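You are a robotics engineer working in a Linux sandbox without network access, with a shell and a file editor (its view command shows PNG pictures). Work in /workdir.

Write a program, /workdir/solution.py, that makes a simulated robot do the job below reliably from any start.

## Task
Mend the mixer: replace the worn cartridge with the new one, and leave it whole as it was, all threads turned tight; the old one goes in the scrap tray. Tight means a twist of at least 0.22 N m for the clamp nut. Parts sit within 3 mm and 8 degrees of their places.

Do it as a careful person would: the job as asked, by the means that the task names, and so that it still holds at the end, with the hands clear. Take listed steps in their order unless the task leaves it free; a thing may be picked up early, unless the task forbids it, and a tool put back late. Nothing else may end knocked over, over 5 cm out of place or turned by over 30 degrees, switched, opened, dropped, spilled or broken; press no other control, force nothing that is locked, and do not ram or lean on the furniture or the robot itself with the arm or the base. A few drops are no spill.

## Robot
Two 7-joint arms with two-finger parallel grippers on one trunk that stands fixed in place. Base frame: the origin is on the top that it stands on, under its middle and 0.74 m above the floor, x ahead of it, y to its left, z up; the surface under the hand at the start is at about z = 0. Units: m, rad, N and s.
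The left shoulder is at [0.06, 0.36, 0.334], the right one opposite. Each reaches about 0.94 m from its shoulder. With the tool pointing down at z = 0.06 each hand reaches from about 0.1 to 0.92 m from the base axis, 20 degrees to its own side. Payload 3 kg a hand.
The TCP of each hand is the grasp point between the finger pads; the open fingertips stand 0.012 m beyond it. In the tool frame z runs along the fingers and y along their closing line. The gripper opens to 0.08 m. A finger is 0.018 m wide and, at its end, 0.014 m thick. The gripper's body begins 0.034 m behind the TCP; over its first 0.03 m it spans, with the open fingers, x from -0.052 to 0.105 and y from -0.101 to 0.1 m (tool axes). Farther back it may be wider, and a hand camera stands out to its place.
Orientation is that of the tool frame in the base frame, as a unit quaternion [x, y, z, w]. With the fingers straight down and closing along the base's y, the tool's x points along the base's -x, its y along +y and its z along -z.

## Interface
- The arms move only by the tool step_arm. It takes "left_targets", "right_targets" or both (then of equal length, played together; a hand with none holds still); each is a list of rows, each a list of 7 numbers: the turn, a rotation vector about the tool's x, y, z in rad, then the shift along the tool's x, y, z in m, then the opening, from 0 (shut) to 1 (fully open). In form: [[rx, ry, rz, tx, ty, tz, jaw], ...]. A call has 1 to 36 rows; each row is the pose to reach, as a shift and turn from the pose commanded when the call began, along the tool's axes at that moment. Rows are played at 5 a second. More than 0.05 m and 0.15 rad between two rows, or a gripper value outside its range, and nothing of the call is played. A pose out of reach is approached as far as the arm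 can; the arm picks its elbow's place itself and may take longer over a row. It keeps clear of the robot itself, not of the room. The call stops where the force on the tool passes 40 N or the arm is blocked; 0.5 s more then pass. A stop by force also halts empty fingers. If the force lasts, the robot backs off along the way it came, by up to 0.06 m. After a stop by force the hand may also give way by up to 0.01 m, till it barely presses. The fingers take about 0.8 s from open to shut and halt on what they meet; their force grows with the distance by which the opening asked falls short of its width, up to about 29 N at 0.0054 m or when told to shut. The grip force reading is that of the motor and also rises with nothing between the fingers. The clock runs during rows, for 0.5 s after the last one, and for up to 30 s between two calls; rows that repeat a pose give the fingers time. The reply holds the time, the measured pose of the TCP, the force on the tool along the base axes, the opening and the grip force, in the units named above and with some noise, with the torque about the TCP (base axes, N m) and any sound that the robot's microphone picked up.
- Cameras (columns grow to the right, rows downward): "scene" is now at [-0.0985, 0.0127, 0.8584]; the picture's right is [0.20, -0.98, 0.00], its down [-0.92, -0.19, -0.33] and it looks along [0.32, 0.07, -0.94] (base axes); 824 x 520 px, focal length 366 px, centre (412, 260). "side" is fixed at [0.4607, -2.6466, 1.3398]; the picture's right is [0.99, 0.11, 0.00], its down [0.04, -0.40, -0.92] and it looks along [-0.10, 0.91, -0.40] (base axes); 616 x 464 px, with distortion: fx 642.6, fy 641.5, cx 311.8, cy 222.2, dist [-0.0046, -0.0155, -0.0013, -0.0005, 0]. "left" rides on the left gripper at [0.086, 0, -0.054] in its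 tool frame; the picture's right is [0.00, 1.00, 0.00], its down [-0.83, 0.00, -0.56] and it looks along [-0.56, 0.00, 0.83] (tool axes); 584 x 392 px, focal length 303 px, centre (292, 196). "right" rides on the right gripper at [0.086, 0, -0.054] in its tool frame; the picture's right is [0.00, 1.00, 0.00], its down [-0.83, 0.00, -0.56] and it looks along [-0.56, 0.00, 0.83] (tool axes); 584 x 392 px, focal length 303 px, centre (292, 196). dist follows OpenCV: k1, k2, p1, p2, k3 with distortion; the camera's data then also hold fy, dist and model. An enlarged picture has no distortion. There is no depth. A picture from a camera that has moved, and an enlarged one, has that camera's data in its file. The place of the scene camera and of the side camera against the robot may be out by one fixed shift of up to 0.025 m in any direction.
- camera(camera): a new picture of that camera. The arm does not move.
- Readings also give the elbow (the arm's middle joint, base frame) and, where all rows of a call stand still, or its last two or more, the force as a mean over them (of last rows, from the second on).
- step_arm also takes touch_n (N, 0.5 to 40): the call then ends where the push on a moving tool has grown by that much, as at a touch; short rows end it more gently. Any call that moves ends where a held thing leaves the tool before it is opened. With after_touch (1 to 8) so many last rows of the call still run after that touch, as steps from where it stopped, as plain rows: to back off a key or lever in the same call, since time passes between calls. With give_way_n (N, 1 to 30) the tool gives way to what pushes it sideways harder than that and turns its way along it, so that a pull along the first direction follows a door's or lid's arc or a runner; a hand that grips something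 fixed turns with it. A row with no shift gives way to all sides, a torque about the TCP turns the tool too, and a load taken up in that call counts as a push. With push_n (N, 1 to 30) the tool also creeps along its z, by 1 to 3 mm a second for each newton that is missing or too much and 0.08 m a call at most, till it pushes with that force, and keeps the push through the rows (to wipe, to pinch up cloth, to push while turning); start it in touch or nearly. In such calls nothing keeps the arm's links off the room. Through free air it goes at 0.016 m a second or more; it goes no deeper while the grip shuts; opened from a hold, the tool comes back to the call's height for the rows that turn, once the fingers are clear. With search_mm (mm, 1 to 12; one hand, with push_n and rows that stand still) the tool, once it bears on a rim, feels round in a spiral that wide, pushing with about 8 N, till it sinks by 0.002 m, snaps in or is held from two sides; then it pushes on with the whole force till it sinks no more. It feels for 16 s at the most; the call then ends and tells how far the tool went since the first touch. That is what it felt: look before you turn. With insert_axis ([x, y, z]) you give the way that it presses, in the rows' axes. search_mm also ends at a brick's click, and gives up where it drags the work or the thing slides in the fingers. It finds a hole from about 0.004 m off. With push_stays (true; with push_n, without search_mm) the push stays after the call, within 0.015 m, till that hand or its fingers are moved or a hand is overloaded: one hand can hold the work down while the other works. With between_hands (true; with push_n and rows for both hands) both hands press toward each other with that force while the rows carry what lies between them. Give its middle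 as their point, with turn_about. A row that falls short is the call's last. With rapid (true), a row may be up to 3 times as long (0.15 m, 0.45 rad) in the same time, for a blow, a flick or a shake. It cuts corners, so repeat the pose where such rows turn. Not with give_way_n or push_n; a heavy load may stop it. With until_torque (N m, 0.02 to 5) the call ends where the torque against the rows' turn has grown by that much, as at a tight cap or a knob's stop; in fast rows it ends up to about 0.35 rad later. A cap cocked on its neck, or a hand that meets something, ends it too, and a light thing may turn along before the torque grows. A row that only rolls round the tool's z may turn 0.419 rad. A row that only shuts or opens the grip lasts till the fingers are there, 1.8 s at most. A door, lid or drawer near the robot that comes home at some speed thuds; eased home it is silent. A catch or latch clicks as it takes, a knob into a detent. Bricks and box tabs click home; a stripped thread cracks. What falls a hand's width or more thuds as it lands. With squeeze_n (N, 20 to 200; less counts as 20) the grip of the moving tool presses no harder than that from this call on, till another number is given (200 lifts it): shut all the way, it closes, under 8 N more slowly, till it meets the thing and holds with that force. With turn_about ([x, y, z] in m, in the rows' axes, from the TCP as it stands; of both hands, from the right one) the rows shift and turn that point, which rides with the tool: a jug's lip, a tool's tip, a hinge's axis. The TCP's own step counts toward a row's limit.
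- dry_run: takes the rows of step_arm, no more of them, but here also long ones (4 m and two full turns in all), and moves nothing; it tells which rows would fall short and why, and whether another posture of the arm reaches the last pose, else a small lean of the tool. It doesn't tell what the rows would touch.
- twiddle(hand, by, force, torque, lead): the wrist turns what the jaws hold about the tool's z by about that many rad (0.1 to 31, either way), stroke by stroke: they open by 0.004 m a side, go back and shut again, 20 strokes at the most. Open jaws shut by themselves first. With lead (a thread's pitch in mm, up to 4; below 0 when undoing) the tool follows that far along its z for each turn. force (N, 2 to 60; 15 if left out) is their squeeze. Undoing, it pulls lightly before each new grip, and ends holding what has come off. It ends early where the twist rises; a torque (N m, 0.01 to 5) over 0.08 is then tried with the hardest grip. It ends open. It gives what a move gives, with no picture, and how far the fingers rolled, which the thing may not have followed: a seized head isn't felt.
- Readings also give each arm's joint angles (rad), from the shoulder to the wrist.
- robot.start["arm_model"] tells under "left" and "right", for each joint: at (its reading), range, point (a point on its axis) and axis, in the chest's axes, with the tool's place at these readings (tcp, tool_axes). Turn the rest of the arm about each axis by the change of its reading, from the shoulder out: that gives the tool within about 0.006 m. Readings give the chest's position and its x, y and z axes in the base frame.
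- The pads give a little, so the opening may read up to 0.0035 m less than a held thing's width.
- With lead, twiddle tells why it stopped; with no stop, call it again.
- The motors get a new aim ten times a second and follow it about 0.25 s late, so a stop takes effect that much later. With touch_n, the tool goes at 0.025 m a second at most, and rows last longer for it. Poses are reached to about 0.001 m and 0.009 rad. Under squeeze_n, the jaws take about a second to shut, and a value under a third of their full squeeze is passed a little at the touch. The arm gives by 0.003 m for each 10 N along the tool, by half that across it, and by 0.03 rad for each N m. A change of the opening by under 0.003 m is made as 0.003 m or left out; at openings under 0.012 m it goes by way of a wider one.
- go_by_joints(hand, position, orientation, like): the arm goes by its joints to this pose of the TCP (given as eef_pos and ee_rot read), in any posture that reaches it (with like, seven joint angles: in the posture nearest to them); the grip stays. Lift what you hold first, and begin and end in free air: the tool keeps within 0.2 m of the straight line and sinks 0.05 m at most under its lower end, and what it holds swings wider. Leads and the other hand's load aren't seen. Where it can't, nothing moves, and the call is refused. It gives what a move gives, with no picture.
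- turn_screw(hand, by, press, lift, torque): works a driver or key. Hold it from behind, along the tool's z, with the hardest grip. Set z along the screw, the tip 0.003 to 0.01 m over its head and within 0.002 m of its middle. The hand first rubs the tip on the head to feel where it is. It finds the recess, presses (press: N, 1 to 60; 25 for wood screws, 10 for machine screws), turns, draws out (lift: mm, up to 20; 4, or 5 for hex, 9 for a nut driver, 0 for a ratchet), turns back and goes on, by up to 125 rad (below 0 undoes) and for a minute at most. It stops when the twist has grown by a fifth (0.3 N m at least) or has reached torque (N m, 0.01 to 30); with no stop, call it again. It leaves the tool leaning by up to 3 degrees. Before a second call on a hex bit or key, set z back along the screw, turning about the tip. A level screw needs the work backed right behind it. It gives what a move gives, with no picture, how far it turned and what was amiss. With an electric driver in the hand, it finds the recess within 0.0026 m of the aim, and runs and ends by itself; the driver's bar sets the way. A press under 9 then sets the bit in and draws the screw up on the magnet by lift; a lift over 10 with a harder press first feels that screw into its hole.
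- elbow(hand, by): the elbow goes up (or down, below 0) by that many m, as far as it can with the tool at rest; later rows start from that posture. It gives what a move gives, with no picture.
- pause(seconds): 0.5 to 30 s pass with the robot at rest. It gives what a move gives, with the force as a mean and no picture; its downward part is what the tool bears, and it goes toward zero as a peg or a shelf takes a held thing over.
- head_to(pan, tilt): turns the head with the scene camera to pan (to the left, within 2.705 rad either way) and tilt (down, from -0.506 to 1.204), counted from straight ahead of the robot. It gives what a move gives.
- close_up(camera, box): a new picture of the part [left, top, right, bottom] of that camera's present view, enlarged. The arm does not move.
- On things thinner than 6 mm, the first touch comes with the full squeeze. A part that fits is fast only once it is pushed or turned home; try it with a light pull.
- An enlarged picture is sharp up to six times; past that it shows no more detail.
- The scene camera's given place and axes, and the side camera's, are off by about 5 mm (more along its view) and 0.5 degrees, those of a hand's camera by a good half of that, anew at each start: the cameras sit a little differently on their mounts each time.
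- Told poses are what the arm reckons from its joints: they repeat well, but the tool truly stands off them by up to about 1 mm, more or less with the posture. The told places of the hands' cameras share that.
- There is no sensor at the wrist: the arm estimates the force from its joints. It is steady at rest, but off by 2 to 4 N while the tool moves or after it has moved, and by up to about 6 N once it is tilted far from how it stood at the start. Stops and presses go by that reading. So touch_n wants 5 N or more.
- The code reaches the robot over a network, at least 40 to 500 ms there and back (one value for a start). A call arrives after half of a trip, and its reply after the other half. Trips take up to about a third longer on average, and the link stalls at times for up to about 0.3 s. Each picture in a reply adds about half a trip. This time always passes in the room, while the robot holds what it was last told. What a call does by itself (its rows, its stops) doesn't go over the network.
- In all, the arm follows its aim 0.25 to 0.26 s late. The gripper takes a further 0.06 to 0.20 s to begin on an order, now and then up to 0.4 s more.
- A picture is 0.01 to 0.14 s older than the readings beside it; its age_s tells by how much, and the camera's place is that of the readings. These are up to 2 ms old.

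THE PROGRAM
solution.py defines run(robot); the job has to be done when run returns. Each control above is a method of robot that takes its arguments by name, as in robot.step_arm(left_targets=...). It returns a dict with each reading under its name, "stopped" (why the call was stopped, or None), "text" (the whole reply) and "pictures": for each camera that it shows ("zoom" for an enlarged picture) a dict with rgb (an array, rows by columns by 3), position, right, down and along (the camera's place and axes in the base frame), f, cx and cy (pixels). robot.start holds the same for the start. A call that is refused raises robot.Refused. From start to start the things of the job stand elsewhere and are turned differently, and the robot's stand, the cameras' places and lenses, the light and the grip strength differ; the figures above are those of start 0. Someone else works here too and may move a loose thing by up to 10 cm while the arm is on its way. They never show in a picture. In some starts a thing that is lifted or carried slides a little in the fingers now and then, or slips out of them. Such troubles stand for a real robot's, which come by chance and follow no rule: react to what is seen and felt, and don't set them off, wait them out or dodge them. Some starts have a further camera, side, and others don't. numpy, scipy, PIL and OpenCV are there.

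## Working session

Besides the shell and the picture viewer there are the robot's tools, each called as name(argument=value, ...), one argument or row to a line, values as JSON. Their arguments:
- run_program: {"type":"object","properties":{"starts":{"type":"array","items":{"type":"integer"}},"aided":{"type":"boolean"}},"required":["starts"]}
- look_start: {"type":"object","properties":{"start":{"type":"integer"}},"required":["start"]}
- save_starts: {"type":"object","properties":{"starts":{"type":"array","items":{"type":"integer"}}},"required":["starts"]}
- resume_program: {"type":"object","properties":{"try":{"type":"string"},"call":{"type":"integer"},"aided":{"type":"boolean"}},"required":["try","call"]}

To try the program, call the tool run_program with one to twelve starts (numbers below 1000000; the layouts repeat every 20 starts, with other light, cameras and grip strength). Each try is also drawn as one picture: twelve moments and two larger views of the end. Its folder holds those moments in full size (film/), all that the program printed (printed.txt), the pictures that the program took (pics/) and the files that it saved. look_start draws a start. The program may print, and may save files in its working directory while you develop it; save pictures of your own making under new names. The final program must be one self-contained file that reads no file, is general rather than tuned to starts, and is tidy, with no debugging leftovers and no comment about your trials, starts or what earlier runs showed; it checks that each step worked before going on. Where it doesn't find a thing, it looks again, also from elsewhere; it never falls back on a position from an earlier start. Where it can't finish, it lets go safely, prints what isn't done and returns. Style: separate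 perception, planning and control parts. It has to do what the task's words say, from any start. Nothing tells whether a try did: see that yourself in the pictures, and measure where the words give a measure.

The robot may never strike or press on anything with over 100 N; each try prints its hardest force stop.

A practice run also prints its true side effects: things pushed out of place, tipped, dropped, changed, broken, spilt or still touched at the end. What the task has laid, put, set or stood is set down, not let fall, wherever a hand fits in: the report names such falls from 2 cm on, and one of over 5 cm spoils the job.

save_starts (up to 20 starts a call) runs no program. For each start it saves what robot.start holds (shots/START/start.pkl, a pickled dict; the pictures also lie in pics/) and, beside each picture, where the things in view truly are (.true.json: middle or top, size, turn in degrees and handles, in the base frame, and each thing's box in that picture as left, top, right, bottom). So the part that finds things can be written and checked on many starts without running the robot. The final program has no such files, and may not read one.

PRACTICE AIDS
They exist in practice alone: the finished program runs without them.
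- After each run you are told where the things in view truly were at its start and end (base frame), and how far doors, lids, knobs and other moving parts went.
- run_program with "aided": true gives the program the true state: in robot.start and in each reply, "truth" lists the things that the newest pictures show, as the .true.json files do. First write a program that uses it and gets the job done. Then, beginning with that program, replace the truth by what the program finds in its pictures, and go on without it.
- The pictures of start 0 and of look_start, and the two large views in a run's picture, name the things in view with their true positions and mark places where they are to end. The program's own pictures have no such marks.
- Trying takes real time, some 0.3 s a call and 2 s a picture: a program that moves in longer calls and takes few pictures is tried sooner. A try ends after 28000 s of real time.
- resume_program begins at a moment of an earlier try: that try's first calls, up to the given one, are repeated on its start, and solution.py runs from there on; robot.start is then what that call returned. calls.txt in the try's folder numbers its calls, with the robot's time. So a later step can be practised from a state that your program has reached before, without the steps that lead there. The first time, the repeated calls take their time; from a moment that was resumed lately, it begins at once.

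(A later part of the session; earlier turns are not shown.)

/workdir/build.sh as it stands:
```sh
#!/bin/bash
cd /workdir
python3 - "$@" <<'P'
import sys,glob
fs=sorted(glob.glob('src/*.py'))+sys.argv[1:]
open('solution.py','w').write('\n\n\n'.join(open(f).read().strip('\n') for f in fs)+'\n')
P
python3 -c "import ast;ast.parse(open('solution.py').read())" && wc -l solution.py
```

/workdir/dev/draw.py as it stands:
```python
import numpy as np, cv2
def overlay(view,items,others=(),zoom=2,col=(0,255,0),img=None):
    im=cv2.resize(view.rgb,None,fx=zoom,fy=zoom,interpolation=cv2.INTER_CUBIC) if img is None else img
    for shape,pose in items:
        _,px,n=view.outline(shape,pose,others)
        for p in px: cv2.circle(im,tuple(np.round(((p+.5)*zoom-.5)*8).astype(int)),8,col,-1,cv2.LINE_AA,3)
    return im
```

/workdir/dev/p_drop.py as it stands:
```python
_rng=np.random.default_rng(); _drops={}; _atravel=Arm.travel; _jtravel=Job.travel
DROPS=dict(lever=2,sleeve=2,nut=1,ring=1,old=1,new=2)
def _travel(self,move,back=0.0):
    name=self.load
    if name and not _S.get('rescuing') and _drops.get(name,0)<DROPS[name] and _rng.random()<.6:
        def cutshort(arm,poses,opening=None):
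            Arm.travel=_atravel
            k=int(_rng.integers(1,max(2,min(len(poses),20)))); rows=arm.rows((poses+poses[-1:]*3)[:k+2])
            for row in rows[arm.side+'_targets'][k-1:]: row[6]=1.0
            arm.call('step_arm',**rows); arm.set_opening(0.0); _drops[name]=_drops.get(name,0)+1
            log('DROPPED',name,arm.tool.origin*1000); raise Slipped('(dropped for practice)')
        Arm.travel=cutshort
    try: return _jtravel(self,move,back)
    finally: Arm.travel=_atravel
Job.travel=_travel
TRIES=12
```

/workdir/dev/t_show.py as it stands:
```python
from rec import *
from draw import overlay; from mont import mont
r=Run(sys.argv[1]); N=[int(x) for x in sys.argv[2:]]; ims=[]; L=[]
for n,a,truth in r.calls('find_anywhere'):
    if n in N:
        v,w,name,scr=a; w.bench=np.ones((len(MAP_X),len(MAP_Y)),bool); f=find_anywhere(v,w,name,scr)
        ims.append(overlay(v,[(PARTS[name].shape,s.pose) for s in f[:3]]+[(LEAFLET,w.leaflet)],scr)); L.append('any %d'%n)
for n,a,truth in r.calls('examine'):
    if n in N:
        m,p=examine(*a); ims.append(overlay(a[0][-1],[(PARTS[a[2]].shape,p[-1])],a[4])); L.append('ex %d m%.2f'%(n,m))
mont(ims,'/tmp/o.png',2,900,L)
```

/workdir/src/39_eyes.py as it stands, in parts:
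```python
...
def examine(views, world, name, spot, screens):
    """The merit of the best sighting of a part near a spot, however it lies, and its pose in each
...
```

run_program(
  starts=[7,0,3,4,5,6],
  aided=true,
)

```text
start 7: the program ran to its end; ended at 1904 s after 913 calls; force stops 2, the hardest at 71 N; side effects: none; picture: runs/025_start7/film.png
truly, at the start (base frame, m): new cartridge middle [0.217, 0.182, 0.036], turned -145.0 degrees; cover sleeve middle [0.182, 0.0, 0.104], turned -90.0 degrees; mixer lever middle [0.152, 0.0, 0.139], turned -90.0 degrees; scrap tray top [0.159, -0.24, 0.004], turned -98.0 degrees; mixer leaflet middle [0.505, 0.009, 0.133], turned -84.0 degrees
truly, at the end (base frame, m): new cartridge middle [0.217, 0.182, 0.036], turned -145.0 degrees; pressure ring middle [0.136, 0.152, 0.005], turned -22.0 degrees; clamp nut middle [0.301, 0.119, 0.011], turned 130.0 degrees; cover sleeve middle [0.263, -0.033, 0.016], turned -140.0 degrees; mixer lever middle [0.333, 0.037, 0.013], turned -61.0 degrees; worn cartridge middle [0.168, -0.001, 0.126], turned -101.0 degrees; scrap tray top [0.159, -0.24, 0.004], turned -98.0 degrees
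trying again: (dropped for practice)
trying again: (dropped for practice)
trying again: the right hand was stopped: stopped in row 1 (right hand): the force on the tool passed its limit at 41 N (the readings are from after the stop); the commanded pose is now the measured one
trying again: the right hand was stopped: stopped in row 15 (right hand): the force on the tool passed its limit at 71 N (the readings are from after the stop); the commanded pose is now the measured one
trying again: (dropped for practice)
trying again: (dropped for practice)
trying again: (dropped for practice)
trying again: the worn cartridge is nowhere to be seen
trying again: the worn cartridge is nowhere to be seen
trying again: the worn cartridge is nowhere to be seen
trying again: the worn cartridge is nowhere to be seen
trying again: the worn cartridge is nowhere to be seen
trying again: the worn cartridge is nowhere to be seen
trying again: the worn cartridge is nowhere to be seen
trying again: the worn cartridge is nowhere to be seen
trying again: the worn cartridge is nowhere to be seen
trying again: the worn cartridge is nowhere to be seen
Stopped: the worn cartridge is nowhere to be seen. Not done: put the worn cartridge in the scrap tray; fit the new cartridge; fit the pressure ring; fit the clamp nut; fit the cover sleeve; fit the lever; see that the worn cartridge is in the tray, and clear the hands
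cpu 400 calls 913

start 0: the program ran to its end; ended at 656 s after 343 calls; force stops 0; side effects: none; picture: runs/025_start0/film.png
truly, at the start (base frame, m): new cartridge middle [0.147, 0.134, 0.036], turned 20.0 degrees; cover sleeve middle [0.282, 0.0, 0.104], turned -90.0 degrees; mixer lever middle [0.252, 0.0, 0.139], turned -90.0 degrees; scrap tray top [0.168, -0.143, 0.004], turned -115.0 degrees; mixer leaflet middle [0.551, -0.066, 0.133], turned -91.0 degrees
truly, at the end (base frame, m): new cartridge middle [0.205, 0.13, 0.019], turned 54.0 degrees; pressure ring middle [0.36, -0.034, 0.005], turned -100.0 degrees; clamp nut middle [0.38, 0.121, 0.011], turned -163.0 degrees; cover sleeve middle [0.352, -0.112, 0.016], turned -95.0 degrees; mixer lever middle [0.266, 0.155, 0.016], turned -94.0 degrees; worn cartridge middle [0.169, -0.147, 0.022], turned -75.0 degrees; scrap tray top [0.168, -0.143, 0.004], turned -115.0 degrees
trying again: (dropped for practice)
trying again: (dropped for practice)
trying again: (dropped for practice)
trying again: (dropped for practice)
trying again: (dropped for practice)
trying again: (dropped for practice)
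trying again: no hand gets there
trying again: no hand gets there
trying again: no hand gets there
trying again: no hand gets there
trying again: no hand gets there
trying again: no hand gets there
trying again: no hand gets there
trying again: no hand gets there
trying again: no hand gets there
trying again: no hand gets there
Stopped: no hand gets there. Not done: fit the new cartridge; fit the pressure ring; fit the clamp nut; fit the cover sleeve; fit the lever; see that the worn cartridge is in the tray, and clear the hands
cpu 100 calls 343

start 3: the program ran to its end; ended at 742 s after 384 calls; force stops 0; side effects: none; picture: runs/025_start3/film.png
truly, at the start (base frame, m): new cartridge middle [0.276, 0.172, 0.036], turned -100.0 degrees; cover sleeve middle [0.232, 0.05, 0.104], turned -90.0 degrees; mixer lever middle [0.202, 0.05, 0.139], turned -90.0 degrees; scrap tray top [0.336, -0.133, 0.004], turned -75.0 degrees; mixer leaflet middle [0.574, 0.127, 0.133], turned -84.0 degrees
truly, at the end (base frame, m): new cartridge middle [0.23, 0.05, 0.104], turned -90.0 degrees; cover sleeve middle [0.232, 0.05, 0.104], turned -96.0 degrees; mixer lever middle [0.202, 0.05, 0.139], turned -90.0 degrees; worn cartridge middle [0.336, -0.13, 0.04], turned -84.0 degrees; scrap tray top [0.336, -0.133, 0.004], turned -75.0 degrees
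trying again: (dropped for practice)
trying again: (dropped for practice)
The mixer is whole again, and the worn cartridge is in the scrap tray.
cpu 44 calls 384

start 4: the program ran to its end; ended at 549 s after 277 calls; force stops 0; side effects: mx old was dropped, not set down; mx nut was dropped, not set down; mx lever was dropped, not set down; picture: runs/025_start4/film.png
truly, at the start (base frame, m): new cartridge middle [0.364, 0.132, 0.036], turned -63.0 degrees; cover sleeve middle [0.282, 0.1, 0.104], turned -90.0 degrees; mixer lever middle [0.252, 0.1, 0.139], turned -90.0 degrees; scrap tray top [0.25, -0.165, 0.004], turned -56.0 degrees; mixer leaflet middle [0.639, -0.005, 0.133], turned -86.0 degrees
truly, at the end (base frame, m): new cartridge middle [0.364, 0.132, 0.036], turned -63.0 degrees; pressure ring middle [0.3, -0.025, 0.019], turned 99.0 degrees; clamp nut middle [0.246, -0.31, 0.024], turned -177.0 degrees; cover sleeve middle [0.369, 0.074, 0.016], turned -123.0 degrees; mixer lever middle [0.517, 0.151, 0.019], turned -147.0 degrees; worn cartridge middle [0.258, -0.073, 0.019], turned 115.0 degrees; scrap tray top [0.25, -0.166, 0.004], turned -57.0 degrees
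trying again: (dropped for practice)
trying again: (dropped for practice)
trying again: (dropped for practice)
trying again: (dropped for practice)
trying again: (dropped for practice)
trying again: no hand gets there
trying again: no hand gets there
trying again: no hand gets there
trying again: no hand gets there
trying again: no hand gets there
trying again: no hand gets there
trying again: no hand gets there
trying again: no hand gets there
trying again: no hand gets there
trying again: no hand gets there
Stopped: no hand gets there. Not done: put the worn cartridge in the scrap tray; fit the new cartridge; fit the pressure ring; fit the clamp nut; fit the cover sleeve; fit the lever; see that the worn cartridge is in the tray, and clear the hands
cpu 104 calls 277

start 5: the program ran to its end; ended at 1497 s after 697 calls; force stops 0; side effects: none; picture: runs/025_start5/film.png
truly, at the start (base frame, m): new cartridge middle [0.123, 0.049, 0.036], turned -166.0 degrees; cover sleeve middle [0.282, 0.1, 0.104], turned -90.0 degrees; mixer lever middle [0.252, 0.1, 0.139], turned -90.0 degrees; scrap tray top [0.283, -0.2, 0.004], turned -97.0 degrees; mixer leaflet middle [0.609, 0.166, 0.133], turned -77.0 degrees; scrap tray middle [0.283, -0.2, 0.014], turned -97.0 degrees
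truly, at the end (base frame, m): new cartridge middle [0.281, 0.1, 0.104], turned -88.0 degrees; cover sleeve middle [0.282, 0.1, 0.104], turned 28.0 degrees; mixer lever middle [0.252, 0.1, 0.139], turned -90.0 degrees; worn cartridge middle [0.301, -0.179, 0.04], turned 4.0 degrees; scrap tray top [0.283, -0.203, 0.004], turned -96.0 degrees
trying again: (dropped for practice)
trying again: (dropped for practice)
trying again: (dropped for practice)
trying again: (dropped for practice)
trying again: (dropped for practice)
trying again: (dropped for practice)
The mixer is whole again, and the worn cartridge is in the scrap tray.
cpu 138 calls 697

start 6: the program ran to its end; ended at 1477 s after 706 calls; force stops 0; side effects: mx old was dropped, not set down; picture: runs/025_start6/film.png
truly, at the start (base frame, m): new cartridge middle [0.135, 0.122, 0.036], turned -80.0 degrees; cover sleeve middle [0.282, 0.1, 0.104], turned -90.0 degrees; mixer lever middle [0.252, 0.1, 0.139], turned -90.0 degrees; scrap tray top [0.252, -0.094, 0.004], turned -97.0 degrees; mixer leaflet middle [0.602, 0.099, 0.133], turned -87.0 degrees
truly, at the end (base frame, m): 
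trying again: (dropped for practice)
trying again: (dropped for practice)
trying again: (dropped for practice)
trying again: (dropped for practice)
trying again: the worn cartridge is nowhere to be seen
trying again: the worn cartridge is nowhere to be seen
trying again: the worn cartridge is nowhere to be seen
trying again: the worn cartridge is nowhere to be seen
trying again: the worn cartridge is nowhere to be seen
trying again: the worn cartridge is nowhere to be seen
trying again: the worn cartridge is nowhere to be seen
trying again: the worn cartridge is nowhere to be seen
trying again: the worn cartridge is nowhere to be seen
trying again: the worn cartridge is nowhere to be seen
Stopped: the worn cartridge is nowhere to be seen. Not done: put the worn cartridge in the scrap tray; fit the new cartridge; fit the pressure ring; fit the clamp nut; fit the cover sleeve; fit the lever; see that the worn cartridge is in the tray, and clear the hands
cpu 361 calls 706
```

```bash
cd /workdir
W=190 ./lg 025_start7 | grep -v dry | grep -B14 -A5 'force on the tool' | head -60
```

```text
 59 113.7 > recover
 61 116.6 > set_aside sleeve
 61 116.6 > hunt sleeve [277.7 -46.6 183. ]
 63 118.6 = go right [277.7 -46.6 240. ] twist,pitch,roll [-12. -0. 0.]
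 64 118.6 = find_anywhere sleeve m0.49 [262. -33. 32.] t180 | m0.31 [ 441. -168. 27.] t90 | m0.19 [ 39. 278. 27.] t90 TRUE [0.263, -0.033, 0.016] 180
 64 118.6 > inspect sleeve [262.2 -33.2 16.1]
 66 125.7 = go right [269.9 -51.7 151. ] twist,pitch,roll [-57. -0. 0.]
 67 125.7 = examine sleeve 1 m0.58 at[263. -33.5 32.6] tilt 179 ERR~[-0.2 -0.5 0.6] (true tilt 180)
 70 132.9 = go right [262.8 -83.5 141.6] twist,pitch,roll [54. -0. 0.]
 71 132.9 = examine sleeve 2 m0.58 at[262.2 -33.3 32.6] tilt 180 ERR~[-0.8 -0.3 0.6] (true tilt 180)
 71 132.9 = inspect at[262.4 -33.3 32.6] tilt 180 ERR~[-0.5 -0.3 0.6] (true tilt 180)
 71 132.9 > set_aside nut
 73 137.0 = go right [181.9 0.6 106.5] twist,pitch,roll [31. -0. 0.]
 77 142.7 > unscrew
 81 147.6 . step_arm stopped in row 1 (right hand): the force on the tool passed its limit at 41 N (the readings are from after the [181.9 0.4 110.2] [0.0, 1.6, -2.9] 
 81 147.6 !! unscrew the right hand was stopped: stopped in row 1 (right hand): the force on the tool passed its limit at 41 N (the readings are from after the stop); the commanded pose is n
 81 147.6 > recover
 83 150.5 > set_aside nut
 85 153.0 = go right [181.9 0.6 106.5] twist,pitch,roll [31. -0. 0.]
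 89 158.7 > unscrew
 94 167.6 . step_arm stopped in row 15 (right hand): the force on the tool passed its limit at 71 N (the readings are from after th [182. -0.1 111.1] [1.1, 1.9, 1.8] 
 94 167.6 !! unscrew the right hand was stopped: stopped in row 15 (right hand): the force on the tool passed its limit at 71 N (the readings are from after the stop); the commanded pose is 
 94 167.6 > recover
 96 171.3 > set_aside nut
 98 172.5 = go right [181.9 0.6 106.5] twist,pitch,roll [-29. -0. 0.]
 102 178.2 > unscrew
 108 190.9 . step_arm {'touch_n': 14.0} TOUCH [181.7 0.6 110.5] [2.0, 2.3, -2.0] 
```

```bash
cd /workdir && W=190 ./lg 025_start7 | grep -v dry | sed -n '/DROPPED old/,$p' | head -40
```

```text
 297 562.5 DROPPED old [234.5 -22. 163.4]
 297 562.5 !! go (dropped for practice)
 297 562.5 > recover
 299 565.3 > scrap
 299 565.3 > survey
 303 572.2 = find_tray m0.54(0.54,0.97,1.00) [ 160. -240.1 -0. ] true [0.159, -0.24, 0.004]
 303 572.2 > pick_up old
 303 572.2 > hunt old [234.5 -22. 163.4]
 306 581.1 = go right [234.5 -22. 240. ] twist,pitch,roll [18. -0. 0.]
 307 581.1 = find_anywhere old m0.25 [131. 70. 21.] t90 | m0.22 [197. -5. 85.] t30 TRUE [0.168, -0.001, 0.126] 26
 307 581.1 > inspect old [165.4 64.2 19.1]
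 309 588.7 = go right [165.4 64.2 130.2] twist,pitch,roll [-59. -0. 0.]
 310 588.7 = examine old 1 m0.17 at[154.5 8.4 20.8] tilt 90 ERR~[ -18.4 44.3 -106.9] (true tilt 26)
 310 588.7 = inspect None
 310 588.7 > survey
 314 601.0 = find_tray m0.54(0.54,0.97,1.00) [ 160. -240.1 -0. ] true [0.159, -0.24, 0.004]
 315 601.0 = find_anywhere old m0.61 [194. 1. 77.] t30 TRUE [0.168, -0.001, 0.126] 26
 315 601.0 > inspect old [174.8 -0.5 107. ]
 318 611.2 = go right [174.8 -0.5 210. ] twist,pitch,roll [27. -0. 0.]
 319 611.2 = examine old 1 m0.26 at[192.5 1. 81.8] tilt 30 ERR~[ 5.6 4.8 -14.6] (true tilt 26)
 321 616.9 = go right [173.6 3.8 221.4] twist,pitch,roll [-62. -0. 0.]
 322 616.9 = examine old 2 m0.15 at[194.8 -2.9 106.1] tilt 32 ERR~[ 6.9 -3.6 9.2] (true tilt 26)
 322 616.9 = inspect None
 322 616.9 = find_anywhere old m0.59 [184. 1. 74.] t17 TRUE [0.168, -0.001, 0.126] 26
 324 623.1 = go right [341.9 0.6 240. ] twist,pitch,roll [-38. -0. 0.]
 325 623.1 = find_anywhere old m0.36 [183. 1. 97.] t14 | m0.20 [108. 49. 21.] t90 TRUE [0.168, -0.001, 0.126] 26
 325 623.1 > inspect old [174. -3.3 131.2]
 327 628.0 = go right [174. -3.3 210. ] twist,pitch,roll [-18. -0. 0.]
 328 628.0 = examine old 1 m0.23 at[197.5 -10.9 85.8] tilt 31 ERR~[ 10.1 -6.2 -11. ] (true tilt 26)
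 328 628.0 = inspect None
 330 632.6 = go right [261.9 139.1 240. ] twist,pitch,roll [-22. -0. 0.]
 331 632.6 = find_anywhere old m0.17 [318. 655. 20.] t90 | m0.00 [182. 0. 68.] t0 TRUE [0.168, -0.001, 0.126] 26
 333 636.7 = go right [101.9 139.1 240. ] twist,pitch,roll [-5. -0. 0.]
 334 636.7 = find_anywhere old m0.21 [223. 668. 0.] t0 | m0.00 [182. 0. 68.] t0 TRUE [0.168, -0.001, 0.126] 26
 336 643.0 = go right [121.9 0.6 300. ] twist,pitch,roll [-100. -0. 0.]
 337 643.0 = find_anywhere old m0.35 [194. -1. 107.] t33 TRUE [0.168, -0.001, 0.126] 26
 343 661.7 = go left [ 101.9 -138. 240. ] twist,pitch,roll [18. -0. 0.]
 345 664.3 = go left [181.9 0.6 210. ] twist,pitch,roll [ 4. -0. 0.]
 348 668.5 = go left [181.9 0.6 210. ] twist,pitch,roll [-86. -0. -0.]
 352 675.9 = go left [181.9 0.6 210. ] twist,pitch,roll [94. -0. -0.]
```

```bash
cd /workdir && wc -l src/*.py && ls runs | tail -20
```

```text
    31 src/10_head.py
   217 src/20_geometry.py
   161 src/25_things.py
   187 src/30_view.py
   132 src/35_search.py
   121 src/38_find.py
   140 src/39_eyes.py
   195 src/40_reach.py
   214 src/45_plan.py
   137 src/50_control.py
   373 src/60_hands.py
   267 src/70_job.py
  2175 total
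022_start13
022_start15
022_start17
022_start18
022_start19
022_start2
022_start7
022_start8
022_start9
023_start7
023_start8
024_start1
024_start13
024_start7
025_start0
025_start3
025_start4
025_start5
025_start6
025_start7
```

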